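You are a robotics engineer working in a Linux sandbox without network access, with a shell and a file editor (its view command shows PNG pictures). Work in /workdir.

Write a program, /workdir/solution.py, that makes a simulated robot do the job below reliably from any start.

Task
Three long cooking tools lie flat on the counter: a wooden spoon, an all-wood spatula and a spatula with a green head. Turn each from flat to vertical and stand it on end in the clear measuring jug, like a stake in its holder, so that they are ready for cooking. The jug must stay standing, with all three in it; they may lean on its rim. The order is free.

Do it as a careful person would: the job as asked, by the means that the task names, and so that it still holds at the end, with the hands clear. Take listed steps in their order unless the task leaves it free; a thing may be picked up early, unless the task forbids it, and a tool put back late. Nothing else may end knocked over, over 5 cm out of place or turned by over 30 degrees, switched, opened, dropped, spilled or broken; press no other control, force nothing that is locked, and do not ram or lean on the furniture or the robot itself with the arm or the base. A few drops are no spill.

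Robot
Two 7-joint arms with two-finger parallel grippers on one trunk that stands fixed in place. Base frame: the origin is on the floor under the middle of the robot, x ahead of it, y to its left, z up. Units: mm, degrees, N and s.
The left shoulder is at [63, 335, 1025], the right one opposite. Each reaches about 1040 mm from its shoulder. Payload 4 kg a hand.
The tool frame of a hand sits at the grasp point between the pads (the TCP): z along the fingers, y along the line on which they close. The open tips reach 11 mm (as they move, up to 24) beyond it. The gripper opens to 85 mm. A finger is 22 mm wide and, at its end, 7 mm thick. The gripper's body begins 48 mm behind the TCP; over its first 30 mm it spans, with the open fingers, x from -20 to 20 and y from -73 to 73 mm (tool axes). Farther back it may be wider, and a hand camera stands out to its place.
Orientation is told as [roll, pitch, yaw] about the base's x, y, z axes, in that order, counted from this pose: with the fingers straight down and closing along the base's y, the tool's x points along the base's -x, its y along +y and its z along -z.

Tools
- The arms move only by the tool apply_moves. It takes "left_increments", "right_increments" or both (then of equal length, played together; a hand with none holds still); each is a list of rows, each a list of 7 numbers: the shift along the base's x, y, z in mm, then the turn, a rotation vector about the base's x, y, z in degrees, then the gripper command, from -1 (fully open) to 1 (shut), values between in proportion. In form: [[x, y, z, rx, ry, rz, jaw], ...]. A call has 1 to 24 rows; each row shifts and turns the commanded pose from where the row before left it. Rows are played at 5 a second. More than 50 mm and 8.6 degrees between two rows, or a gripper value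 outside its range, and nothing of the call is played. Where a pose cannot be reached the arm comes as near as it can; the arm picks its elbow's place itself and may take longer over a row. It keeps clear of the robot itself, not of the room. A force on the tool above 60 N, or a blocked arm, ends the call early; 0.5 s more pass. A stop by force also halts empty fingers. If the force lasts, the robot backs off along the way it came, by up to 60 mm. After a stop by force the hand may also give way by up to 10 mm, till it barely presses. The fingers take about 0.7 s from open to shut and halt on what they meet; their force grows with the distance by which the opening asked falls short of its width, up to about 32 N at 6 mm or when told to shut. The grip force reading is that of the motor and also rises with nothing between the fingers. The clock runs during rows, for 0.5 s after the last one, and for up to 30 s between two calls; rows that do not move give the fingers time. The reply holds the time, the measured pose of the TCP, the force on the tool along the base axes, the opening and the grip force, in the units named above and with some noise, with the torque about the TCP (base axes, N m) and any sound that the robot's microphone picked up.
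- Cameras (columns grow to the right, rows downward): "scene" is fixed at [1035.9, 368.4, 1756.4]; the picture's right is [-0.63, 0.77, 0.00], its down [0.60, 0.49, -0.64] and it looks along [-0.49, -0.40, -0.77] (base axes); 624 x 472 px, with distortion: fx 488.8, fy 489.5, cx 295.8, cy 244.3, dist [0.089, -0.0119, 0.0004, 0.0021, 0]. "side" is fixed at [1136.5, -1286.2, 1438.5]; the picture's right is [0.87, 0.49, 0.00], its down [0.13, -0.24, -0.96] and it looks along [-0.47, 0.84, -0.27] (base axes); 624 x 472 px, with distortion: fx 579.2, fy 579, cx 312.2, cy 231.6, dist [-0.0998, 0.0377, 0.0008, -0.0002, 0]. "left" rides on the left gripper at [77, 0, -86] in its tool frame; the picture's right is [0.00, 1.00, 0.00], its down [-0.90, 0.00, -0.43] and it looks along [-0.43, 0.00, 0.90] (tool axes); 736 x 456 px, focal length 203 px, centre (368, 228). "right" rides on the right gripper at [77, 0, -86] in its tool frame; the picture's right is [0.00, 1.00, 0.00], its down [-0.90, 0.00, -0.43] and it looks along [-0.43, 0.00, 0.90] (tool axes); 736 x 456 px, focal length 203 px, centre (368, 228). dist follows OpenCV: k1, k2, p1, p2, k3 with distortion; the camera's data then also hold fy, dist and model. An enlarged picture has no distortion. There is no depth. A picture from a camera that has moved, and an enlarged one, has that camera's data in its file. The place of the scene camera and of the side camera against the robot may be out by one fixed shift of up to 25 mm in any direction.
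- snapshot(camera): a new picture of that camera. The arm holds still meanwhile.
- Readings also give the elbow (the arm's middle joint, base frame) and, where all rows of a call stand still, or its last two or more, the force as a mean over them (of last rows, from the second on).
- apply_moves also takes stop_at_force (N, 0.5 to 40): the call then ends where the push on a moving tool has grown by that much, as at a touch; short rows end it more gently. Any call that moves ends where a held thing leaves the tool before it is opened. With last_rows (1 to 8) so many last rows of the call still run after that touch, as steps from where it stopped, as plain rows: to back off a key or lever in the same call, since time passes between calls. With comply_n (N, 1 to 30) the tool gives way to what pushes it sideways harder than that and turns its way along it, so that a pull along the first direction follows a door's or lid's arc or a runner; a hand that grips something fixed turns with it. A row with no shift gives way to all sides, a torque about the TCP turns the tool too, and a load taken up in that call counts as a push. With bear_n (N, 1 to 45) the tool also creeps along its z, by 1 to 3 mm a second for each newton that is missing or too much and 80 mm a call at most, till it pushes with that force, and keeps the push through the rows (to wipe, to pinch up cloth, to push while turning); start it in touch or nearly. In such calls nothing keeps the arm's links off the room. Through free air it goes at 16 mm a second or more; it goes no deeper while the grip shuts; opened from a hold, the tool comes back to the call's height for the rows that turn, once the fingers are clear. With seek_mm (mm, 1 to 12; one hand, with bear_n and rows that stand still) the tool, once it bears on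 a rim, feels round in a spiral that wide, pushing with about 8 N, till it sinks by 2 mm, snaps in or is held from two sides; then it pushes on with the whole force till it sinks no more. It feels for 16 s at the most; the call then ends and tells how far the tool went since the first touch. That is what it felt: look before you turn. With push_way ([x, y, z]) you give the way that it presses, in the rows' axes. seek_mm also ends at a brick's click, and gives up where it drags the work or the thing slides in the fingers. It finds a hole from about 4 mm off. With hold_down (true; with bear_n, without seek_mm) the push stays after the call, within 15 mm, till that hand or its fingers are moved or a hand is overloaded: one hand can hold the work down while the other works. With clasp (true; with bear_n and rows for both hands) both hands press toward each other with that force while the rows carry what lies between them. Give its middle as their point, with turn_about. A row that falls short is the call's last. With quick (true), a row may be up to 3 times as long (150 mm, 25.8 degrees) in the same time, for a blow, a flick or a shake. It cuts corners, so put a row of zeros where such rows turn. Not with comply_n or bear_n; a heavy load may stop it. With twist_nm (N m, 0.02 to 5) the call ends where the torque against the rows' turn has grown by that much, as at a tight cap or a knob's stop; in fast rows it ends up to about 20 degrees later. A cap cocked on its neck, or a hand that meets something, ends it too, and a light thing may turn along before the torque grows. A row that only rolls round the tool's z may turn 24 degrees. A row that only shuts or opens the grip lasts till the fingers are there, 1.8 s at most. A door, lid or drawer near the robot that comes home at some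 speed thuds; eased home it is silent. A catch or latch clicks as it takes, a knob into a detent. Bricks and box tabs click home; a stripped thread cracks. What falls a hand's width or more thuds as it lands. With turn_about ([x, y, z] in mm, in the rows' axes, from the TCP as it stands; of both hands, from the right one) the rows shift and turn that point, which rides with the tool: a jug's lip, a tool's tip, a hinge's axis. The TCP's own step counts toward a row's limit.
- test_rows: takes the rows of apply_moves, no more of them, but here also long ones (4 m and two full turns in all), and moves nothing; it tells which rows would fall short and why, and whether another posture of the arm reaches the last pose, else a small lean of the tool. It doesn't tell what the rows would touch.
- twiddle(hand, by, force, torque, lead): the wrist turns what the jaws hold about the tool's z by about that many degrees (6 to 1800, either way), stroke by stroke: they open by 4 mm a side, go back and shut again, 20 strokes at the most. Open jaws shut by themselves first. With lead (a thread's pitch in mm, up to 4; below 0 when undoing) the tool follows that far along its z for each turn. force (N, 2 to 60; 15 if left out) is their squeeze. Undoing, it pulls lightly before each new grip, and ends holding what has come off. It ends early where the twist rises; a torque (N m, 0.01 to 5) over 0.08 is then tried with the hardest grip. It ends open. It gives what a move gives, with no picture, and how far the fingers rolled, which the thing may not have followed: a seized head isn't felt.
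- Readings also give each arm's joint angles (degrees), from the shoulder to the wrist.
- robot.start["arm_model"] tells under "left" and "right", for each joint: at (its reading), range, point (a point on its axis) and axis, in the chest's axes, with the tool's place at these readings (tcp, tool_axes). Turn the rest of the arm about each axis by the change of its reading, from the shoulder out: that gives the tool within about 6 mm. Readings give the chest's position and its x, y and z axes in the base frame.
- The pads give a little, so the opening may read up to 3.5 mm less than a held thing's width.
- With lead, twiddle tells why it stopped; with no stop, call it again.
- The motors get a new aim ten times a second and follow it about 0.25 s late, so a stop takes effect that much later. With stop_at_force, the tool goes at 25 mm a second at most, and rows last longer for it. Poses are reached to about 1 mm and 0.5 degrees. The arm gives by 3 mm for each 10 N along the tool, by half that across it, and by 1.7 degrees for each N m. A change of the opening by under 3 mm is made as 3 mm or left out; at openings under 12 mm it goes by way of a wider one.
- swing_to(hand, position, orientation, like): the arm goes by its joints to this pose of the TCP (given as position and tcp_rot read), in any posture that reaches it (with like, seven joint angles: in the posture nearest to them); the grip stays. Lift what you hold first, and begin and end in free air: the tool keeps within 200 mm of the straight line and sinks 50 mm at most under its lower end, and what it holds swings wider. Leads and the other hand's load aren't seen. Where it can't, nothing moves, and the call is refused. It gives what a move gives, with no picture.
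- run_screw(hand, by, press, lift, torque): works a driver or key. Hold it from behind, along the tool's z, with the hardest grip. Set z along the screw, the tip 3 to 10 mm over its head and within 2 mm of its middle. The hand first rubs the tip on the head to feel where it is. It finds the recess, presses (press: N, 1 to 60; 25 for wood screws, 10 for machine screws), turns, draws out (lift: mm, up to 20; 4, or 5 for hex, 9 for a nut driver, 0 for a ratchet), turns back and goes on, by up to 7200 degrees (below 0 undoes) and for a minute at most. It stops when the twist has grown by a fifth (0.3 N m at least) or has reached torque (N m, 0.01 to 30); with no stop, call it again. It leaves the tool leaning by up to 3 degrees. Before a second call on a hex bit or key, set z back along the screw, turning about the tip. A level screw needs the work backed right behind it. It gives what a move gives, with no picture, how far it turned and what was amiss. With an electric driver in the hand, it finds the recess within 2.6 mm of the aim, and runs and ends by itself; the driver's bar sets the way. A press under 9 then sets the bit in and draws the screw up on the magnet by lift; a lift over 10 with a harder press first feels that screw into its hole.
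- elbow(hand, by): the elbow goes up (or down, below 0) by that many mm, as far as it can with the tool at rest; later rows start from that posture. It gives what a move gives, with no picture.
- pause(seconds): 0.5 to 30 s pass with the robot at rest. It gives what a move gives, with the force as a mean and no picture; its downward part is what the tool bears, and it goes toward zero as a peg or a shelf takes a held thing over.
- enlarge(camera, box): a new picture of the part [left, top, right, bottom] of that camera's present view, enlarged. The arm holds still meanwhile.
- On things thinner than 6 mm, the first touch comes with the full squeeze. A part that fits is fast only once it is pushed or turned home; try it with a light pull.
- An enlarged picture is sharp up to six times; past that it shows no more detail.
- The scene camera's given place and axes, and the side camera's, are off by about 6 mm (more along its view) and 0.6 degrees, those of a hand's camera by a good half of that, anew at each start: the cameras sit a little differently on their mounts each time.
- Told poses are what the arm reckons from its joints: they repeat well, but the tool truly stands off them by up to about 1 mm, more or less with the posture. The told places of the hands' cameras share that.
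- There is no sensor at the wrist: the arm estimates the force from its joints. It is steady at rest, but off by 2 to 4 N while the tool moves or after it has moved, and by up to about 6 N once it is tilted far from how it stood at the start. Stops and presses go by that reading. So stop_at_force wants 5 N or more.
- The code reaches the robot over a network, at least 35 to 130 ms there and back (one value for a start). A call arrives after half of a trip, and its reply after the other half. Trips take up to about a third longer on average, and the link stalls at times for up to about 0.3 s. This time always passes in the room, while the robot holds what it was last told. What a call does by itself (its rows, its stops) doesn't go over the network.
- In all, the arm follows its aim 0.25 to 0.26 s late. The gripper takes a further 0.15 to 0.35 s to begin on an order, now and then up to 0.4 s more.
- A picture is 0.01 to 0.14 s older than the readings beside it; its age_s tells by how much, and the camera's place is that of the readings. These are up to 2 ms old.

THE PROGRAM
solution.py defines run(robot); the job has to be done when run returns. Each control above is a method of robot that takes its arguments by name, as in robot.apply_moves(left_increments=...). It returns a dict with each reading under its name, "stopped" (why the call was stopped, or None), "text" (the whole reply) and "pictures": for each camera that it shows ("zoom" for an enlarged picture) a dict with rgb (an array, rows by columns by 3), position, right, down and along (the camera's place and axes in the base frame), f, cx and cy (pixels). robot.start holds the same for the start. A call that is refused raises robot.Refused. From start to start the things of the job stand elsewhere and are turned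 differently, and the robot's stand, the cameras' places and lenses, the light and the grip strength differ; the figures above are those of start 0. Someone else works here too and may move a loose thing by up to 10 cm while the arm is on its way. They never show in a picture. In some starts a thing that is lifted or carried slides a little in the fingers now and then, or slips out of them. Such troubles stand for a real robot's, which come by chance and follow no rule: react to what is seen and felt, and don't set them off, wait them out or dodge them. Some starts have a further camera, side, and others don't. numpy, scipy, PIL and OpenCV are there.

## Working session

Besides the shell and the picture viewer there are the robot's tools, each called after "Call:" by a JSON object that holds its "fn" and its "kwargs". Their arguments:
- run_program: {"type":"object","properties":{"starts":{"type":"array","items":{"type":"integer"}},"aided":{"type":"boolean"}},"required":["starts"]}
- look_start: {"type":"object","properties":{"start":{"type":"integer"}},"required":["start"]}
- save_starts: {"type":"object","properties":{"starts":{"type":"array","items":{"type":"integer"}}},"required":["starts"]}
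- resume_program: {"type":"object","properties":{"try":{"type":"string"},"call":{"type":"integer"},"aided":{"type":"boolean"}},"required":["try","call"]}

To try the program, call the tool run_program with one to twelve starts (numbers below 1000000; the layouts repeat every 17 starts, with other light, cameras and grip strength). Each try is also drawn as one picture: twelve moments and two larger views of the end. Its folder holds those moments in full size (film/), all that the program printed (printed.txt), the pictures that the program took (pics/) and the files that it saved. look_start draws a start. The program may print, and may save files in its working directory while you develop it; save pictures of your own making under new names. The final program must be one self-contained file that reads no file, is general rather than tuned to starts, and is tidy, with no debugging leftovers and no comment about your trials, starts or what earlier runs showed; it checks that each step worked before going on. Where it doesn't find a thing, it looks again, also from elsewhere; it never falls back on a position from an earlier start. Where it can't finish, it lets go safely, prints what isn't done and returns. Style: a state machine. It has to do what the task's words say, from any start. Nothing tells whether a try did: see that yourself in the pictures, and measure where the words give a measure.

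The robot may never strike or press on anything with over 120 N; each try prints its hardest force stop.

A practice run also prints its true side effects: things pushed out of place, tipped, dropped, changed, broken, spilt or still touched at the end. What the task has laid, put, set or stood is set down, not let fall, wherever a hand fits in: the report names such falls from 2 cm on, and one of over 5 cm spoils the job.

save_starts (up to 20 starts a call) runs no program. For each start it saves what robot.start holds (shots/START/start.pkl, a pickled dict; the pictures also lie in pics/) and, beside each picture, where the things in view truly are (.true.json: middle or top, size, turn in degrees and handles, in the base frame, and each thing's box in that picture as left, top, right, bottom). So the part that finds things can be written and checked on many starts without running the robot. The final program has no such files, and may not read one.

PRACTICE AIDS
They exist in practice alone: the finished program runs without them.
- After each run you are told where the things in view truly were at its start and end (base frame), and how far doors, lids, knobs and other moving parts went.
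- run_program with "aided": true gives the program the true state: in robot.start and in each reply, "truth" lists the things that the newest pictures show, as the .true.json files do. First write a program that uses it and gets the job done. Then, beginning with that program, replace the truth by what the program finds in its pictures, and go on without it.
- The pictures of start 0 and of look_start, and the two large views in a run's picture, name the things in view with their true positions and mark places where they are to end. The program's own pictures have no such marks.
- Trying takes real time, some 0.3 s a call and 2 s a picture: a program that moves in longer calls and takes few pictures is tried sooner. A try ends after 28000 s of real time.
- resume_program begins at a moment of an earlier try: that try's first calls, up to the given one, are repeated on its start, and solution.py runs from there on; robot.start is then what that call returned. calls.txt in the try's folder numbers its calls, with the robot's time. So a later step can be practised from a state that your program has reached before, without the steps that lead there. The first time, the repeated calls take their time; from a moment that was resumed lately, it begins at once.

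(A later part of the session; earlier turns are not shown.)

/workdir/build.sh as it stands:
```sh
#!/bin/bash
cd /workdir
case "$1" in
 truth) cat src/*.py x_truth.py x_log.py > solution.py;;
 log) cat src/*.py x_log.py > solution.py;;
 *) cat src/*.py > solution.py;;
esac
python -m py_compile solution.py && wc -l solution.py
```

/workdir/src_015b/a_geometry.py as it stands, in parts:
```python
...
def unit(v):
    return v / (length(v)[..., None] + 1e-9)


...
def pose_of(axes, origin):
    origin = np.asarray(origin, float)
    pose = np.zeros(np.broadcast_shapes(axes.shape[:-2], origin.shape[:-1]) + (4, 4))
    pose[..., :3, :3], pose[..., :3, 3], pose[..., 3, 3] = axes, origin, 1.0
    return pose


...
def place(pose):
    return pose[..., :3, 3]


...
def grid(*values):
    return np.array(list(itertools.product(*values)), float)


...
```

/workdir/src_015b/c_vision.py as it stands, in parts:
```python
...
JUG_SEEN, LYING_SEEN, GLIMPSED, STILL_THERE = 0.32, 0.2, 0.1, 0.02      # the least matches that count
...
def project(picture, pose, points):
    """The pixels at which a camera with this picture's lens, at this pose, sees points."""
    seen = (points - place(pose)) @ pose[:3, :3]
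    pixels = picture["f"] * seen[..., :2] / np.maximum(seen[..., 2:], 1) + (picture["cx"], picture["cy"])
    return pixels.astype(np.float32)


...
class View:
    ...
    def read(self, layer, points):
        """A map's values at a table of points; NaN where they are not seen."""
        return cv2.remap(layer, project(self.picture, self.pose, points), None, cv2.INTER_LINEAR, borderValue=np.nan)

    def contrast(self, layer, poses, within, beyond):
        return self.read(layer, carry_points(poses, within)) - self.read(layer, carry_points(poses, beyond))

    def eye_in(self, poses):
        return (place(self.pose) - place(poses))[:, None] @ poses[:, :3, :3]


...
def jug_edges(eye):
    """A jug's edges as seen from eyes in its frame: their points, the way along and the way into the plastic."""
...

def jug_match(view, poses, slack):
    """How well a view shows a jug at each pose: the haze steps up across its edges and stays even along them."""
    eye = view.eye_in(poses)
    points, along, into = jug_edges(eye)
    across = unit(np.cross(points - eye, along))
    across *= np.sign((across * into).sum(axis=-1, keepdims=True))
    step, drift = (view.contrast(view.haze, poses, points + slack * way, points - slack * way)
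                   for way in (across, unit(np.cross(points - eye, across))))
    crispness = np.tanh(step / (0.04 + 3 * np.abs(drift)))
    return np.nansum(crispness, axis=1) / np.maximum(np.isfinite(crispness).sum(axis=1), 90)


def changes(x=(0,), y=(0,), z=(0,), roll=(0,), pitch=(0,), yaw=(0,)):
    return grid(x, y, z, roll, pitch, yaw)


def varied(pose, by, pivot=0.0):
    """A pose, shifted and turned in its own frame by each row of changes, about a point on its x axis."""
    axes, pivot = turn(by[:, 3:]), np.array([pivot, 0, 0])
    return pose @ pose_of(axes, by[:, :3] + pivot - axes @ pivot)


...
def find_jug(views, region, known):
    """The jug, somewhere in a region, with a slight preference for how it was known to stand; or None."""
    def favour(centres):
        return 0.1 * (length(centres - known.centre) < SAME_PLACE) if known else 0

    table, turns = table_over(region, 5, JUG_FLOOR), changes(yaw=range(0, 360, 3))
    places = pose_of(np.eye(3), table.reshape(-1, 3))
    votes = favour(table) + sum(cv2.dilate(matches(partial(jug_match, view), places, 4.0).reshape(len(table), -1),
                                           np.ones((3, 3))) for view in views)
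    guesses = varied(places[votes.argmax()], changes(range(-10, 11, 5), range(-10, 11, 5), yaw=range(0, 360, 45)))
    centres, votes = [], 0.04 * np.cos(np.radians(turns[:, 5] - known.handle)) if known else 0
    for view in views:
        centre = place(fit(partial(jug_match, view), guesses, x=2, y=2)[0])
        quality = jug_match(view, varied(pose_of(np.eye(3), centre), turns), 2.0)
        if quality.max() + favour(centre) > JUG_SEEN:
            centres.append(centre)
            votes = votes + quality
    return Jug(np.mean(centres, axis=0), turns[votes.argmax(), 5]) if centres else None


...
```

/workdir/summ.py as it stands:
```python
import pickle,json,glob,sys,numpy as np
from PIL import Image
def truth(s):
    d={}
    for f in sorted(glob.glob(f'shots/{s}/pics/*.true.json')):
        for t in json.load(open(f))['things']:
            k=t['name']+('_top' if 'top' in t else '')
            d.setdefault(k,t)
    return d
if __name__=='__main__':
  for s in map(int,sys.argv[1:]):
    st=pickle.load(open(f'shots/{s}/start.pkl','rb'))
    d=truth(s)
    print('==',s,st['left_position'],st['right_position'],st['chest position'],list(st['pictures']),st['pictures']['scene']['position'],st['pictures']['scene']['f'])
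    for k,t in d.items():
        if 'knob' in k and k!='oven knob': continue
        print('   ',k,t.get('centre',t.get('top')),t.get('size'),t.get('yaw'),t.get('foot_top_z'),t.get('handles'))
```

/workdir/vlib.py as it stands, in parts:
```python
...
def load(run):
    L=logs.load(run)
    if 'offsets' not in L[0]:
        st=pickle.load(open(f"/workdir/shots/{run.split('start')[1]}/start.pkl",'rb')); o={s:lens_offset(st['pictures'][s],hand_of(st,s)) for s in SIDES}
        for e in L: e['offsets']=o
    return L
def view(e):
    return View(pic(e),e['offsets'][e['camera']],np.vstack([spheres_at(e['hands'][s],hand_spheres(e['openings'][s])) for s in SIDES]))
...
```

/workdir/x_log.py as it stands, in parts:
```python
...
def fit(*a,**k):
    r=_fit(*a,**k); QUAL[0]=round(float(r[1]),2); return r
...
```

View /workdir/runs/016_start132/film.png

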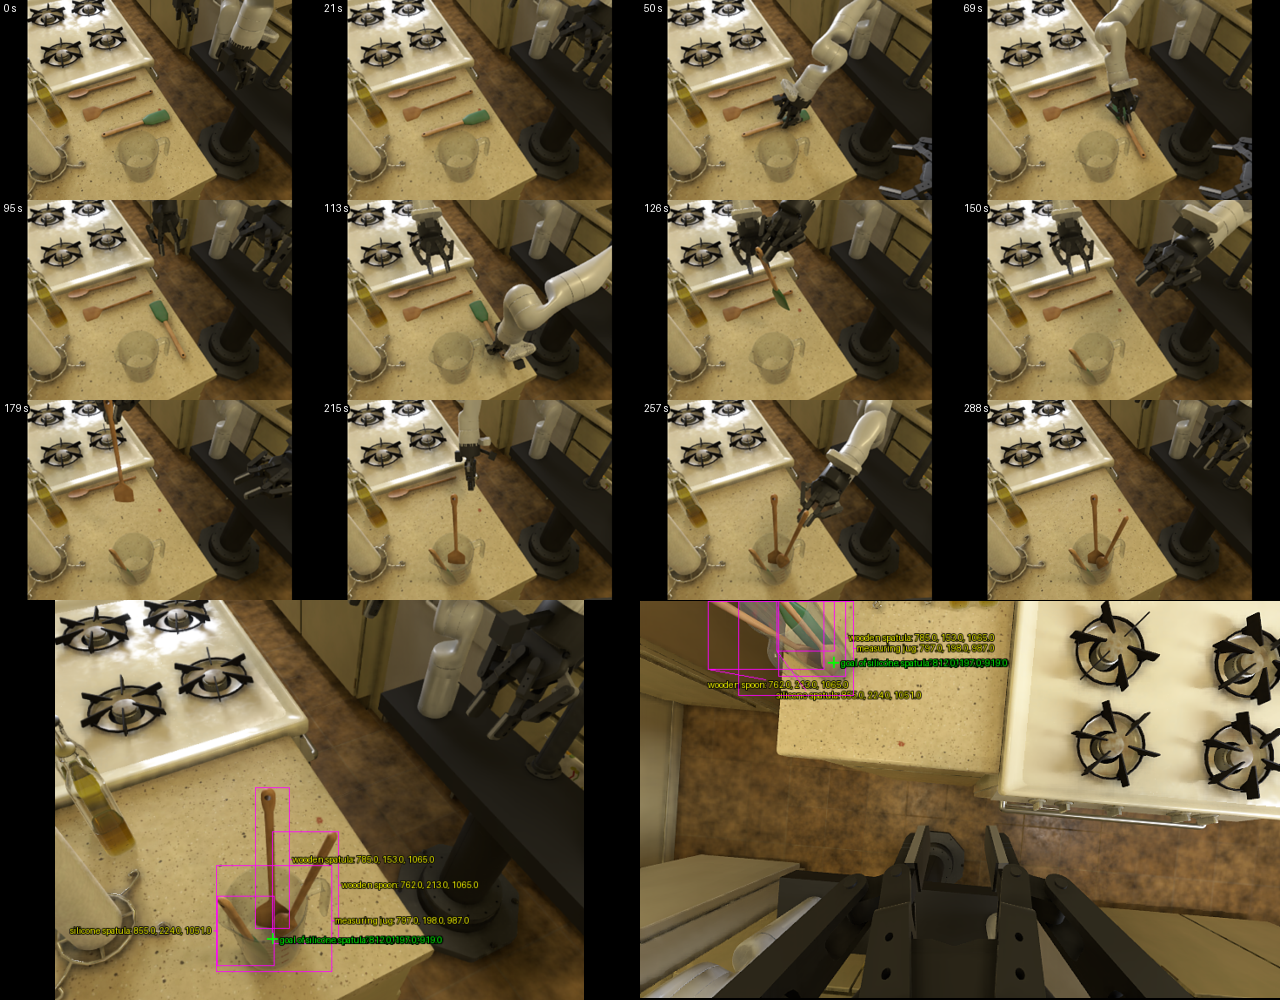

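```bash
cd /workdir; cut -c1-150 runs/016_start132/trace.txt | sed -n '1,/^AIM/p' | grep -v "pic " | head -120; ls runs/016_start132/film
```

```text
offsets {'left': -0.25, 'right': 1.5}
SURVEY 0.0
      swing_to left 3.5 [ 453.  136. 1167.] [ 15.  13. -19.  71.   9.  90.  89.] off 0.0 F [0.6, -1.6, -0.7] w 85.2  
      swing_to left 7.1 [ 462.  150. 1211.] [ 19.   7. -12.  71.  10.  87.  34.] off 3.0 F [0.1, -2.1, 0.2] w 85.2  
      swing_to left 10.6 [ 466.  173. 1260.] [ 20.   2.  -8.  71.  10.  84. -22.] off 8.0 F [-1.2, -1.6, -1.0] w 85.2  
      swing_to right 14.1 [ 433. -195. 1134.] [-15.  12. -48.  81.  14.  87.  89.] off 1.0 F [1.1, -0.4, -0.8] w 85.2  
      swing_to right 17.7 [ 456. -169. 1186.] [  7.   8. -26.  75.  13.  86.  32.] off 1.0 F [1.5, -0.1, 1.1] w 85.2  
      swing_to right 21.3 [ 466. -153. 1259.] [ 26.   3.  -5.  70.  11.  84. -25.] off 5.0 F [0.3, 0.2, 0.5] w 85.2  
    * find_jug (array([798., 200.]), np.float64(6.0)) q 0.61
    * search_lying green spatula [743.  35. 921.] q [0.38, 0.31]
    * search_lying wooden spatula [763. -90. 921.] q [0.44, 0.34]
    * search_lying wooden spoon [764. -91. 921.] q [0.35, 0.24]
    * search_lying green spatula [743.  35. 921.] q [0.38, 0.31]
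    * search_lying wooden spoon [ 795. -209.  921.] q [0.34, 0.17]
    * search_lying wooden spoon [ 795. -209.  921.] q [0.34, 0.17]
   -> wooden spatula lies [763. -90. 921.] az -180 lean 90.0
   -> green spatula lies [743.  35. 921.] az -4 lean 90.0
   -> wooden spoon lies [ 795. -209.  921.] az 176 lean 90.0
CHOOSE 21.3
   green spatula right a=-30 g=101 facing=-180 lean=86 cost=4.5 TURN 
APPROACH 21.3
      swing_to left 36.5 [ 558.  240. 1216.] [ -6.  16.  -2.  62. -24.  88.  32.] off 2.0 F [-2.1, -0.5, -1.3] w 85.2  
      swing_to left 39.9 [ 647.  416. 1238.] [-35.  31.  -2.  53. -54.  92.  84.] off 2.0 F [-2.0, -0.3, -2.4] w 85.2  
      apply_moves right 41.2 [ 467. -153. 1259.] [ 26.   3.  -5.  69.  11.  85. -25.] off 1 F [0.0, -0.7, 0.9] w 39.6  
      swing_to right 43.9 [ 711.   37. 1032.] [ 37.  47.  -1.  45.  22.  66. -46.] off 1.0 F [0.5, 0.8, 1.8] w 39.6  
GRASP 43.9
    * see_lying 0.3 q 0.39
      apply_moves right 45.0 [710.  37. 982.] [ 37.  48.   0.  52.  23.  58. -49.] off 2 F [1.2, 0.3, 1.5] w 39.6  
      apply_moves right 46.4 [710.  36. 962.] [ 37.  49.   1.  54.  23.  56. -50.] off 1 F [1.7, -0.8, 1.3] w 39.6  
      apply_moves right 49.7 [710.  37. 940.] [ 38.  50.   1.  57.  23.  52. -52.] off 15 F [3.2, -0.8, 0.7] w 40.0 stopped in row 14 (right hand): th
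      apply_moves right 50.6 [710.  37. 942.] [ 38.  50.   1.  57.  23.  52. -52.] off 1 F [4.0, 0.2, -0.2] w 39.6  
    * see_lying 0.3 q 0.3
      apply_moves right 52.1 [710.  37. 944.] [ 38.  49.   1.  57.  23.  52. -52.] off 1 F [1.6, -0.4, 2.4] w 15.6  
CARRY 52.1
      apply_moves right 54.0 [ 710.   37. 1033.] [ 37.  47.   0.  45.  21.  66. -46.] off 7 F [2.7, -0.2, -0.5] w 15.6  
      swing_to right 56.8 [ 756.  -53. 1103.] [ 26.  45. -10.  39.  30.  71. -21.] off 1.0 F [2.1, -0.4, 0.1] w 15.6  
      swing_to right 60.1 [ 675.   55. 1235.] [ 19.  33. -24.  43.  11.  64.  30.] off 0.0 F [1.6, 1.5, 0.2] w 15.6  
      swing_to right 62.3 [ 633.   72. 1032.] [ 15.  48. -25.  47.  -7.  71.  59.] off 1.0 F [1.8, 0.3, -1.0] w 15.6  
LAY_DOWN 62.3
      swing_to right 63.8 [ 634.   72. 1032.] [ 15.  48. -25.  47.  -7.  71.  59.] off 0.0 F [1.5, 0.2, -1.2] w 15.6  
      swing_to right 64.6 [ 633.   70. 1032.] [ 14.  48. -25.  48.  -7.  70.  59.] off 1.0 F [2.0, 1.8, 0.2] w 15.6  
      swing_to right 65.3 [ 633.   70. 1031.] [ 14.  48. -25.  48.  -7.  71.  59.] off 1.0 F [1.6, 2.2, 2.2] w 15.6  
      apply_moves right 66.9 [634.  70. 957.] [ 13.  50. -26.  57.  -7.  60.  62.] off 5 F [2.5, 1.4, 0.0] w 15.6  
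      apply_moves right 68.8 [634.  70. 947.] [ 13.  51. -26.  58.  -7.  58.  62.] off 12 F [0.4, 1.3, 0.3] w 15.6 stopped in row 7 (right hand): the 
      apply_moves right 70.2 [634.  70. 947.] [ 13.  51. -26.  58.  -7.  58.  62.] off 1 F [0.6, 1.1, -0.5] w 40.4  
      apply_moves right 71.5 [ 633.   70. 1037.] [ 14.  48. -25.  46.  -7.  72.  58.] off 4 F [2.7, 2.0, -0.5] w 40.4  
SURVEY 71.5
      swing_to right 74.4 [ 558.  -19. 1153.] [ 23.  25. -11.  58.   1.  78.  17.] off 1.0 F [1.9, 1.6, 1.9] w 40.4  
      swing_to right 77.2 [ 467. -153. 1259.] [ 28.   3.  -3.  69.  11.  85. -24.] off 3.0 F [2.9, 1.3, -1.2] w 40.4  
      swing_to left 80.6 [ 559.  235. 1213.] [ -3.  16.   1.  62. -23.  88.  32.] off 2.0 F [-0.7, -0.5, -1.4] w 85.2  
      swing_to left 84.0 [ 466.  173. 1260.] [ 24.   2.  -4.  70.  10.  84. -22.] off 5.0 F [-0.4, -1.6, -0.6] w 85.2  
    * find_jug (array([798., 200.]), np.float64(6.0)) q 0.61
    * search_lying green spatula [640. 100. 921.] q [0.45, 0.41]
    * search_lying wooden spatula [763. -90. 921.] q [0.44, 0.35]
    * search_lying wooden spoon [765. -91. 921.] q [0.35, 0.25]
    * search_lying wooden spatula [763. -90. 921.] q [0.44, 0.35]
    * search_lying wooden spoon [765. -91. 921.] q [0.35, 0.25]
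    * search_lying wooden spoon [ 795. -208.  921.] q [0.35, 0.16]
   -> green spatula lies [640. 100. 921.] az 86 lean 90.0
   -> wooden spatula lies [763. -90. 921.] az -180 lean 90.0
   -> wooden spoon lies [ 795. -208.  921.] az 176 lean 90.0
CHOOSE 84.0
   green spatula left a=10 g=236 facing=30 lean=30 cost=1.4  
APPROACH 84.0
      swing_to right 95.3 [ 582.  -26. 1185.] [ 14.  28.  -3.  54. -28.  82.  31.] off 2.0 F [1.0, 1.8, 2.0] w 40.4  
      swing_to right 98.9 [ 757.  -32. 1168.] [  1.  52.  -1.  39. -69.  79.  88.] off 1.0 F [1.1, 4.2, 0.0] w 40.4  
      apply_moves left 100.5 [ 466.  173. 1260.] [ 24.   2.  -4.  70.  10.  84. -22.] off 1 F [-0.5, -1.9, -0.3] w 40.0  
      swing_to left 103.0 [ 534.  155. 1226.] [ 19.  15.  -3.  59.   2.  88. -48.] off 0.0 F [-0.6, -0.5, -0.2] w 40.0  
      swing_to left 105.0 [ 581.  162. 1142.] [ 12.  28.  -2.  53.  -7.  92. -72.] off 0.0 F [-1.4, -1.6, -0.4] w 40.0  
      swing_to left 106.9 [ 647.  203. 1031.] [  8.  42.   2.  48. -11.  89. -93.] off 1.0 F [1.0, -1.8, 0.1] w 40.0  
GRASP 106.9
    * see_lying 4.1 q 0.51
      apply_moves left 108.2 [643. 204. 981.] [  8.  42.   2.  58. -11.  80. -91.] off 3 F [-1.2, -0.5, 0.7] w 40.0  
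      apply_moves left 109.5 [643. 205. 961.] [  7.  42.   1.  60. -12.  77. -90.] off 1 F [0.4, -2.3, 0.0] w 40.0  
      apply_moves left 112.6 [643. 205. 939.] [  8.  43.   2.  63. -11.  74. -90.] off 15 F [-1.7, -0.8, -0.5] w 40.0 stopped in row 12 (left hand): t
      apply_moves left 113.3 [643. 205. 941.] [  8.  43.   2.  63. -11.  74. -90.] off 1 F [-2.1, -0.3, -2.3] w 40.0  
    * see_lying 0.4 q 0.29
      apply_moves left 114.8 [643. 205. 941.] [  8.  43.   2.  63. -11.  74. -90.] off 1 F [-2.4, -0.2, -2.2] w 17.2  
CARRY 114.8
      apply_moves left 116.8 [ 643.  205. 1031.] [  8.  41.   2.  50. -11.  89. -92.] off 7 F [-2.7, -1.6, -1.7] w 16.8  
      swing_to left 119.0 [ 688.  192. 1145.] [ 18.  39.   8.  35.   2.  92. -89.] off 1.0 F [-2.1, -1.5, -0.9] w 16.4  
      swing_to left 121.4 [ 759.  120. 1250.] [ 33.  44.  15.  18.  20.  85. -61.] off 2.0 F [-2.2, -1.4, -0.8] w 16.8  
      swing_to left 123.2 [ 763.   93. 1319.] [ 46.  45.  28.  26.  39.  75. -60.] off 3.0 F [-1.5, -1.5, -0.7] w 17.2  
AIM 123.2
00_0s.png
01_21s.png
02_50s.png
03_69s.png
04_95s.png
05_113s.png
06_126s.png
07_150s.png
08_179s.png
09_215s.png
10_257s.png
11_288s.png
```

```bash
cd /workdir; cat > t16.py <<'E'
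import glob,re
from summ import truth as truth_of
import numpy as np
for f in sorted(glob.glob('runs/01[1-9]_start*/trace.txt'),key=lambda f:(int(re.search(r'start(\d+)',f)[1])%17,f)):
    s=int(re.search(r'start(\d+)',f)[1]); j=truth_of(s%17)['measuring jug_top']
    L=[l for l in open(f) if 'find_jug' in l]
    hs=[re.search(r'float64\(([-\d.]+)\)',l) for l in L]; hs=[round(float(h[1])) if h else None for h in hs]
    e=(hs[0]-j['yaw']+180)%360-180
    print(f[5:18],s%17,'true',j['yaw'],'err',round(e),'***' if abs(e)>20 else '',hs[:12])
E
python t16.py; cat tj.py | head -40; cat vlib.py; cat logs.py
```

```text
012_start34/t 0 true -155.0 err -1  [204, 204, 207, 207, 204, 204, 207, 207, 207, 279, 276, 276]
015_start68/t 0 true -155.0 err -1  [204, 207, 207, 207, 207, 207, 207, 204, 204, 204, 207, 207]
012_start35/t 1 true 21.0 err -3  [18, 24, 24, 24, 21, 15, 15, 12, 12, 21, 24, 24]
013_start52/t 1 true 21.0 err -3  [18, 72, 21, 21, 345, 18, 24, 24, 24, 24, 24, 24]
015_start69/t 1 true 21.0 err 0  [21, 21, 21, 21, 24, 21, 24, 21, 24, 21, 21, 21]
012_start36/t 2 true 0.0 err 0  [0, 0, 0, 0, 0, 0, 0, 51, 39, 39, 354, 333]
013_start53/t 2 true 0.0 err 0  [0, 0, 357, 0, 294, 339, 342, 6, 348, 0, 0, 0]
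015_start70/t 2 true 0.0 err 0  [0, 0, 357, 0, 357, 0, 0, 0, 0, 0, 0, 0]
011_start37/t 3 true 99.0 err 3  [102, 102, 141, 90, 81, 69, 96, 96, 99, 96, 111, 99]
013_start54/t 3 true 99.0 err 0  [99, 99, 99, 99, 99, 117, 69, 84, 117, 63, 135, 135]
015_start71/t 3 true 99.0 err 0  [99, 99, 99, 99, 99, 60, 132, 99, 132, 99, 132, 132]
011_start38/t 4 true -4.0 err -2  [354, 354, 0, 354, 354, 357, 15, 0, 336, 321, 0, 0]
013_start55/t 4 true -4.0 err -2  [354, 357, 357, 357, 354, 354, 354, 357, 354, 354, 0, 0]
011_start39/t 5 true 30.0 err 3  [33, 30, 30, 30, 30, 30, 30, 30, 30, 30, 30, 30]
012_start40/t 6 true 32.0 err -2  [30, 33, 33, 33, 33, 33, 30, 33, 42, 30, 48, 30]
013_start57/t 6 true 32.0 err -2  [30, 33, 39, 39, 36, 27, 27, 27, 27, 30, 33, 39]
014_start6/tr 6 true 32.0 err 1  [33, 33, 33, 33, 33, 33, 33, 33, 36, 42, 36, 36]
015_start74/t 6 true 32.0 err -2  [30, 33, 48, 39, 39, 36, 39, 36, 36, 30, 30, 27]
016_start108/ 6 true 32.0 err 4  [36, 30, 30, 30, 33, 33, 33, 33, 33, 33, 36, 30]
016_start125/ 6 true 32.0 err 4  [36, 30, 30, 33, 30, 6, 30, 33, 33, 36, 36, 30]
012_start41/t 7 true 76.0 err 2  [78, 75, 78, 78, 78, 75, 75, 75, 78, 219, 57, 60]
011_start42/t 8 true 0.0 err -3  [357, 0, 0, 0, 0, 3, 3, 0, 0, 0, 357, 351]
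013_start59/t 8 true 0.0 err -3  [357, 0, 0, 0, 0, 336, 336, 336, 336, 330, 327, 330]
015_start76/t 8 true 0.0 err -3  [357, 0, 0, 0, 0, 339, 342, 339, 330, 351, 0, 0]
012_start43/t 9 true 51.0 err 3  [54, 54, 54, 54, 54, 54, 54, 54, 54, 99, 48, 66]
013_start60/t 9 true 51.0 err 3  [54, 51, 51, 51, 51, 51, 45, 45, 51, 45, 54, 0]
014_start9/tr 9 true 51.0 err 3  [54, 54, 54, 54, 54, 54, 45, 51, 72, 48, 48, 48]
015_start77/t 9 true 51.0 err 3  [54, 99, 51, 72, 51, 51, 51, 51, 51, 24, 60, 9]
016_start111/ 9 true 51.0 err 3  [54, 48, 51, 51, 48, 54, 51, 51, 54, 21, 72, 51]
016_start128/ 9 true 51.0 err 3  [54, 90, 51, 48, 51, 51, 51, 51, 51, 27, 21, 48]
012_start44/t 10 true -179.0 err -1  [180, 180, 180, 177, 177, 180, 180, 183, 180, 183, 183, 180]
012_start45/t 11 true 0.0 err -6  [354, 0, 0, 39, 0, 3, 3, 3, 3, 0, 0, 0]
015_start79/t 11 true 0.0 err 3  [3, 0, 0, 0, 0, 0, 0, 0, 0, 315, 0, 0]
012_start46/t 12 true 113.0 err 1  [114, 114, 114, 111, 114, 114, 117, 114, 114, 114, 96, 114]
012_start47/t 13 true 177.0 err 0  [177, 168, 168, 174, 171, 171, 180, 168, 192, 192, 192, 0]
013_start47/t 13 true 177.0 err 0  [177, 177, 180, 180, 177, 177, 180, 180, 177, 177, 177, 177]
013_start64/t 13 true 177.0 err 3  [180, 180, 180, 180, 180, 177, 177, 180, 180, 180, 177, 177]
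014_start30/t 13 true 177.0 err 0  [177, 180, 174, 174, 174, 195, 201, 195, 195, 177, 177, 177]
015_start81/t 13 true 177.0 err 0  [177, 174, 174, 174, 174, 204, 201, 168, 168, 177, 177, 177]
015_start98/t 13 true 177.0 err 3  [180, 180, 201, 201, 201, 204, 177, 177, 177, 180, 177, 180]
016_start115/ 13 true 177.0 err 3  [180, 174, 174, 174, 174, 180, 180, 180, 180, 177, 174, 174]
016_start132/ 13 true 177.0 err -171 *** [6, 6, 180, 177, 57, 54, 15, 15, 15, 306, 180, 180]
012_start48/t 14 true 96.0 err -3  [93, 93, 93, 93, 36, 75, 75, 75, 75, 105, 105, 105]
012_start49/t 15 true -4.0 err -2  [354, 0, 357, 357, 357, 0, 357, 0, 357, 357, 0, 336]
013_start66/t 15 true -4.0 err -2  [354, 354, 354, 357, 357, 357, 351, 6, 0, 9, 3, 0]
014_start15/t 15 true -4.0 err -2  [354, 354, 357, 357, 357, 357, 6, 0, 6, 6, 330, 330]
015_start83/t 15 true -4.0 err -2  [354, 354, 357, 357, 357, 0, 354, 354, 0, 0, 0, 339]
016_start100/ 15 true -4.0 err -2  [354, 354, 0, 0, 339, 0, 330, 354, 354, 357, 354, 0]
016_start117/ 15 true -4.0 err -2  [354, 357, 0, 0, 330, 339, 0, 342, 0, 0, 0, 0]
013_start50/t 16 true 107.0 err 1  [108, 108, 108, 111, 111, 105, 108, 105, 105, 117, 117, 117]
013_start67/t 16 true 107.0 err 1  [108, 108, 108, 108, 108, 108, 108, 99, 108, 105, 66, 72]
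015_start84/t 16 true 107.0 err 1  [108, 111, 111, 108, 111, 108, 105, 105, 108, 105, 159, 105]
from vlib import *
import vlib,time
for a in sys.argv[1:]:
    vlib.HAZE_K,vlib.HAZE_S,dz=map(float,a.split(','))
    res=[]
    for run in RUNS:
        L=load(run)
        for n,e in enumerate(L):
            if e['caller']!='see_jug' or e['state']=='insert': continue
            v=view(e); c,y=true_jug(e); ray=unit(c+UP*70-place(v.pose))
            g=grid(c[0]+np.arange(-42,43,6),c[1]+np.arange(-42,43,6),(919,),(y,))
            b,m=fit(lambda q,s:jug_match(q,v,s),g,(4,4,dz,6))
            far=g[length(g[:,:2]-b[:2])>20]; b2,m2=fit(lambda q,s:jug_match(q,v,s)-(length(q[:,:2]-b[:2])<15),far,(4,4,dz,6))
            d=unit(ray*(1,1,0)); err=b[:3]-c
            res.append((err@d,err@np.cross(UP,d),err[2],wrap(b[3]-y),m,m2))
            if length(b[:2]-c[:2])>12 or m<.3 or m2>.9*m: print(run,n,np.round(res[-1],2).tolist())
    res=np.array(res); np.set_printoptions(precision=2)
    print(a,len(res),'mean',res.mean(0),'sd',res.std(0),'min m',res[:,4].min().round(2),'ratio',(res[:,5]/res[:,4]).mean().round(3))
import glob,os
os.environ['OMP_NUM_THREADS']='1'; os.environ['OPENBLAS_NUM_THREADS']='1'
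from logs import *
cv2.setNumThreads(1)
exec(compile(''.join(open(f).read() for f in sorted(glob.glob('/workdir/src/*.py'))),'solution','exec'))
np.set_printoptions(precision=1,suppress=True,linewidth=170)
NAMES={'green spatula':'silicone spatula','wooden spatula':'wooden spatula','wooden spoon':'wooden spoon'}
BYNAME={t.name:t for t in TOOLS}
RUNS=[os.path.basename(os.path.dirname(f)) for f in sorted(glob.glob('/workdir/runs/00[79]*/log.pkl'))]
def true_jug(e):
    j=e['truth']['measuring jug_top']; return np.array(j['top']),j['yaw']
def draw(im,v,pts,col=(255,0,255),k=1):
    for u in project(v.picture,v.pose,pts.reshape(-1,3)):
        if np.abs(u).max()<1e4: cv2.circle(im,tuple(((u+.5)*k*16-8).astype(int)),16,col,-1,cv2.LINE_AA,4)
import logs
OFFS={}
def hand_of(st,side):
    return pose_of(Rotation.from_euler("xyz", st[side + "_tcp_rot"], degrees=True).as_matrix() @ FINGERS_DOWN, st[side + "_position"])
def load(run):
    L=logs.load(run)
    if 'offsets' not in L[0]:
        st=pickle.load(open(f"/workdir/shots/{run.split('start')[1]}/start.pkl",'rb')); o={s:lens_offset(st['pictures'][s],hand_of(st,s)) for s in SIDES}
        for e in L: e['offsets']=o
    return L
def view(e):
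    return View(pic(e),e['offsets'][e['camera']],np.vstack([spheres_at(e['hands'][s],hand_spheres(e['openings'][s])) for s in SIDES]))
def true_lying(e,tool):
    t=e['truth'][NAMES[tool.name]]
    if t['foot_top_z'][1]>950: return None
    c=np.array(t['centre']); c[2]=921
    return lying(c+heading(t['yaw'])*tool.size/2,t['yaw']+180)
def lerr(tool,pose,true):
    p=carry_points(np.linalg.inv(true)@pose,np.array([(tool.size/2,0,0)]))[0]
    return [p[0]-tool.size/2,p[1],wrap(azimuth_of(pose[:3,0])-azimuth_of(true[:3,0]))]
def outline(tool,pose):
    s=np.linspace(0,tool.size,30); w,_=tool.section(s)
    return carry_points(pose,np.vstack([np.column_stack([s,k*w,0*s]) for k in(1,-1)]))
def serr(e,tool,pose):
    t=e['truth'][NAMES[tool.name]]; P=carry_points(np.linalg.inv(pose),np.array([t['centre'],t['handles'][0]]))
    return length(P[:,1:])
def is_standing(e,tool):
    t=e['truth'][NAMES[tool.name]]; return t['foot_top_z'][1]>1100 and t['foot_top_z'][0]<940
import pickle,cv2,numpy as np,sys
def load(run):
    L=pickle.load(open(f'/workdir/runs/{run}/log.pkl','rb'))
    return L
def pic(e):
    p=dict(e['picture']); p['rgb']=cv2.imdecode(p.pop('png'),1); return p
def sheet(ims,out,cols=3,w=660):
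    ims=[cv2.resize(i,(w,int(w*456/736)),interpolation=cv2.INTER_AREA) for i in ims]
    while len(ims)%cols: ims.append(ims[0]*0)
    cv2.imwrite(out,np.vstack([np.hstack(ims[i:i+cols]) for i in range(0,len(ims),cols)])[...,::-1])
if __name__=='__main__':
    ims=[]
    for a in sys.argv[1:]:
        run,ns=a.split(':'); L=load(run)
        for n in map(int,ns.split(',')):
            im=pic(L[n])['rgb'].copy(); cv2.putText(im,f"{run} #{n} {L[n]['state']} {L[n]['caller']}",(5,20),0,.6,(255,255,0),1); ims.append(im)
    sheet(ims,'/tmp/s.png')
```

```bash
cd /workdir; cat x_log.py | sed -n 1,40p; cat > t17.py <<'E'
from vlib import *
from summ import truth as truth_of
import re
ims=[]
for run in sys.argv[1:]:
    L=load(run); s=int(re.search(r'start(\d+)',run)[1]); j=truth_of(s%17)['measuring jug_top']
    turns=changes(yaw=range(0,360,3))
    for e in L[:2]:
        v=view(e); c=np.array(j['top'],float)
        g=varied(pose_of(np.eye(3),c),changes(range(-10,11,5),range(-10,11,5),yaw=range(0,360,45)))
        centre=place(fit(partial(jug_match,v),g,x=2,y=2)[0])
        q=jug_match(v,varied(pose_of(np.eye(3),centre),turns),2.0)
        print(run,e['camera'],centre,(q[::3]*100).round().astype(int))
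        px=project(v.picture,v.pose,c+grid((-120,120),(-120,120),(0,150))); lo=np.maximum(px.min(0),0).astype(int); hi=px.max(0).astype(int)
        ims.append(cv2.resize(v.picture['rgb'][lo[1]:hi[1],lo[0]:hi[0]],(440,440),interpolation=cv2.INTER_CUBIC))
        h=np.nan_to_num(v.haze,nan=np.nanmedian(v.haze))[lo[1]:hi[1],lo[0]:hi[0]]; h=np.clip((h-np.median(h))*500+110,0,255).astype(np.uint8)
        ims.append(cv2.resize(np.dstack([h]*3),(440,440),interpolation=cv2.INTER_CUBIC))
cv2.imwrite('/tmp/s.png',np.vstack([np.hstack(ims[i:i+4]) for i in range(0,len(ims),4)])[...,::-1])
E
python t17.py 016_start132 016_start115
```

```text
# ---- dev: logging
import pickle, time, sys
np.set_printoptions(precision=0, suppress=True, linewidth=170)
NAMES={'green spatula':'silicone spatula','wooden spatula':'wooden spatula','wooden spoon':'wooden spoon'}
TRUTH={}; LOG=[]; STATE=['']; TRACE=open('trace.txt','w')
def note(*a): print(*a,file=TRACE,flush=True)
def absorb(r):
    for t in r.get('truth') or []: TRUTH[t['name']+('_top' if 'top' in t else '')]=t
_order=Body.order
def order(self,control,**kw):
    try: r=_order(self,control,**kw)
    except Setback as e: note('      refused',control,str(e)[:100]); raise
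    absorb(r)
    if control in('snapshot','enlarge'):
        p=dict(list(r['pictures'].values())[0]); rgb=p.pop('rgb'); p['png']=cv2.imencode('.png',rgb)[1]
        m=MACHINE[-1]
        LOG.append(dict(state=STATE[0],camera=kw['camera'],picture=p,truth=dict(TRUTH),fresh=[t['name'] for t in r.get('truth') or []],offsets=self.lens_offsets,
            hands={s:self.pose(s) for s in SIDES},postures={s:self.posture(s) for s in SIDES},openings={s:self.opening(s) for s in SIDES},
            job=m.job and dict(tool=m.job.tool.name,side=m.job.side,grip=m.job.grip.copy(),goal=m.job.goal.copy()),
            poses={t.name:q.copy() for t,q in m.room.poses.items()},stood=[t.name for t in m.room.stood],jug=m.room.jug and (m.room.jug.centre.copy(),m.room.jug.handle),caller=sys._getframe(2).f_code.co_name))
        note('      pic',len(LOG)-1,kw)
    else:
        s=kw.get('hand') or [k for k in SIDES if k+'_increments' in kw][0]
        note('     ',control,s,r['time_s'],place(self.pose(s)),self.posture(s),'off',np.abs(self.posture(s)-kw['like']).max().round() if 'like' in kw else len(kw[s+'_increments']),'F',r[s+'_force'],'w',r[s+'_gripper_width'],(r['stopped'] or '')[:90],r.get('heard') or '')
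    return r
Body.order=order
MACHINE=[]
def tilt_of(g): return np.degrees(np.arctan2(-g[2,0],g[0,0]))
def traced(name):
    f=getattr(Machine,name)
    def g(self):
        STATE[0]=name; note(name.upper(),self.body.readings['time_s'])
        try: r=f(self)
        except Setback as e: note('  SETBACK',e); raise
        if name=='choose' and self.job and r==self.approach:
            j=self.job
            t=f"{j.tool.name} {j.side} a={tilt_of(j.grip):.0f} g={np.linalg.inv(j.grip)[0,3]:.0f} facing={azimuth_of(j.goal[:3,2]):.0f} lean={azimuth_of(j.goal[:3,0]):.0f} cost={j.cost:.1f} {'' if j.into_jug else 'TURN'} {'ROLL' if abs(j.grip[1,2])>.1 else ''}"
            note('  ',t); print(t)
016_start132 left [801.5 197.  919. ] [54 54 56 55 49 51 49 42 46 49 48 47 48 50 50 50 48 50 45 51 54 44 53 52 51 50 47 47 46 45 48 48 51 51 50 51 53 51 54 53]
016_start132 right [794.5 202.  919. ] [57 63 56 55 56 54 52 45 52 51 46 48 46 46 51 47 49 46 47 47 64 53 41 49 48 49 50 48 51 44 46 47 45 45 48 51 54 54 55 60]
016_start115 left [795. 197. 919.] [54 55 54 53 50 50 50 44 45 50 50 49 50 50 50 52 50 51 46 53 57 46 53 52 51 49 47 48 47 46 49 48 51 52 48 51 52 51 52 54]
016_start115 right [798.5 202.  919. ] [57 62 54 52 50 50 48 45 53 46 45 43 45 44 49 46 46 47 45 44 60 50 39 46 46 46 47 47 51 41 45 46 45 43 48 50 52 54 54 56]
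```

View /tmp/s.png

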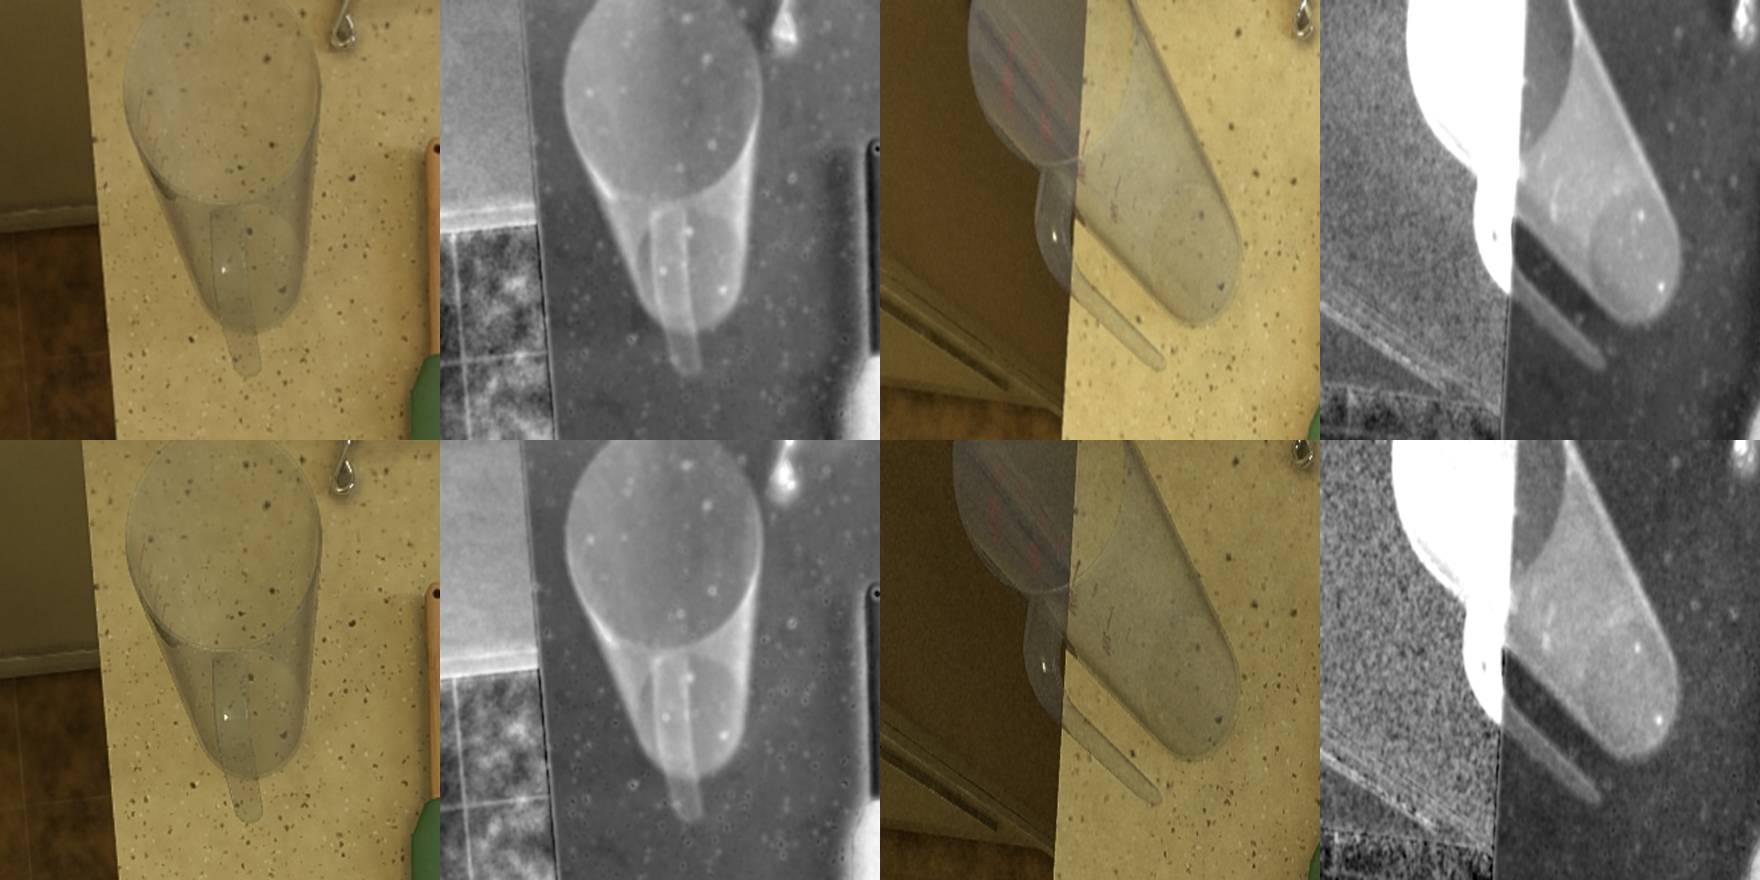

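```bash
cd /workdir; cat > t18.py <<'E'
from vlib import *
from summ import truth as truth_of
import re
def crisp(view, poses, slack):
    eye = view.eye_in(poses)
    points, along, into = jug_edges(eye)
    across = unit(np.cross(points - eye, along))
    across *= np.sign((across * into).sum(axis=-1, keepdims=True))
    step, drift = (view.contrast(view.haze, poses, points + slack * way, points - slack * way)
                   for way in (across, unit(np.cross(points - eye, across))))
    return np.tanh(step / (0.04 + 3 * np.abs(drift)))
out=[]
turns=changes(yaw=range(0,360,3))
for f in sorted(glob.glob('runs/01[1-9]_start*/log.pkl')):
    run=f.split('/')[1]; L=load(run); s=int(re.search(r'start(\d+)',run)[1]); j=truth_of(s%17)['measuring jug_top']
    C=[]
    for e in L[:2]:
        v=view(e); c=np.array(j['top'],float)
        g=varied(pose_of(np.eye(3),c),changes(range(-10,11,5),range(-10,11,5),yaw=range(0,360,45)))
        centre=place(fit(partial(jug_match,v),g,x=2,y=2)[0])
        C.append(crisp(v,varied(pose_of(np.eye(3),centre),turns),2.0))
    out.append((run,s%17,j['yaw'],np.array(C)))
pickle.dump(out,open('/tmp/crisp.pkl','wb'))
E
python t18.py; cat > t19.py <<'E'
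import pickle,numpy as np
out=pickle.load(open('/tmp/crisp.pkl','rb')); az=np.arange(0,360,3)
def rep(name,f):
    m=[]
    for run,n,y,C in out:
        v=f(C).sum(0); d=np.abs((az-y+180)%360-180)
        m.append((v[d<=15].max()-v[d>25].max(),n,run[4:]))
    m.sort(); print(name,[(round(float(a),3),n) for a,n,r in m[:10]],'median',round(m[len(m)//2][0],3))
print(out[0][3].shape)
rep('old',lambda C:np.nansum(C,2)/np.maximum(np.isfinite(C).sum(2),90))
for b in (0.15,0.25,0.3,0.35,0.4,0.45): rep(str(b),lambda C:np.nansum(C-b,2)/C.shape[2])
E
python t19.py
```

```text
(2, 120, 136)
old [(-0.001, 13), (0.003, 13), (0.004, 13), (0.031, 11), (0.038, 12), (0.043, 11), (0.044, 13), (0.047, 13), (0.047, 9), (0.05, 9)] median 0.128
0.15 [(0.024, 8), (0.029, 2), (0.031, 11), (0.038, 12), (0.039, 11), (0.044, 2), (0.057, 9), (0.058, 9), (0.062, 15), (0.069, 5)] median 0.122
0.25 [(0.034, 11), (0.037, 2), (0.037, 8), (0.038, 12), (0.051, 11), (0.052, 2), (0.054, 9), (0.055, 9), (0.062, 15), (0.067, 9)] median 0.11
0.3 [(0.035, 11), (0.038, 12), (0.04, 2), (0.042, 8), (0.053, 9), (0.053, 9), (0.056, 2), (0.058, 11), (0.062, 15), (0.065, 9)] median 0.109
0.35 [(0.035, 11), (0.038, 12), (0.044, 2), (0.047, 8), (0.052, 9), (0.052, 9), (0.059, 11), (0.059, 13), (0.06, 2), (0.06, 13)] median 0.108
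0.4 [(0.034, 11), (0.038, 12), (0.047, 13), (0.048, 2), (0.048, 13), (0.05, 9), (0.051, 9), (0.051, 8), (0.055, 13), (0.059, 11)] median 0.11
0.45 [(0.033, 11), (0.035, 13), (0.035, 13), (0.038, 12), (0.043, 13), (0.049, 9), (0.049, 9), (0.051, 2), (0.056, 8), (0.059, 11)] median 0.11
```

```bash
cd /workdir; python - <<'E'
p='src/c_vision.py'; s=open(p).read()
old=s[s.index('def jug_match('):s.index('def changes(')]
new='''def jug_crispness(view, poses, slack):
    """For a jug at each pose, how the haze steps up across each bit of its edges and stays even along it."""
    eye = view.eye_in(poses)
    points, along, into = jug_edges(eye)
    across = unit(np.cross(points - eye, along))
    across *= np.sign((across * into).sum(axis=-1, keepdims=True))
    step, drift = (view.contrast(view.haze, poses, points + slack * way, points - slack * way)
                   for way in (across, unit(np.cross(points - eye, across))))
    return np.tanh(step / (0.04 + 3 * np.abs(drift)))


def jug_match(view, poses, slack):
    """How well a view shows a jug at each pose, as far as it would be in sight."""
    crispness = jug_crispness(view, poses, slack)
    return np.nansum(crispness, axis=1) / np.maximum(np.isfinite(crispness).sum(axis=1), 90)


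'''
s=s.replace(old,new)
old='''        quality = jug_match(view, varied(pose_of(np.eye(3), centre), turns), 2.0)
        if quality.max() + favour(centre) > JUG_SEEN:
            centres.append(centre)
            votes = votes + quality
'''
new='''        turned = varied(pose_of(np.eye(3), centre), turns)
        if jug_match(view, turned, 2.0).max() + favour(centre) > JUG_SEEN:
            centres.append(centre)
            votes = votes + np.nan_to_num(jug_crispness(view, turned, 2.0) - JUG_SEEN).mean(axis=1)
'''
assert old in s
open(p,'w').write(s.replace(old,new))
E
./build.sh; (python tp.py 0 6 10 > /tmp/c0.txt 2>&1 &) ; timeout 570 python tp.py 1 6 10 > /tmp/c1.txt 2>&1; sleep 5; cat /tmp/c0.txt /tmp/c1.txt
```

```text
1341 solution.py
bad 0 of 48 turns 16 s 328
```

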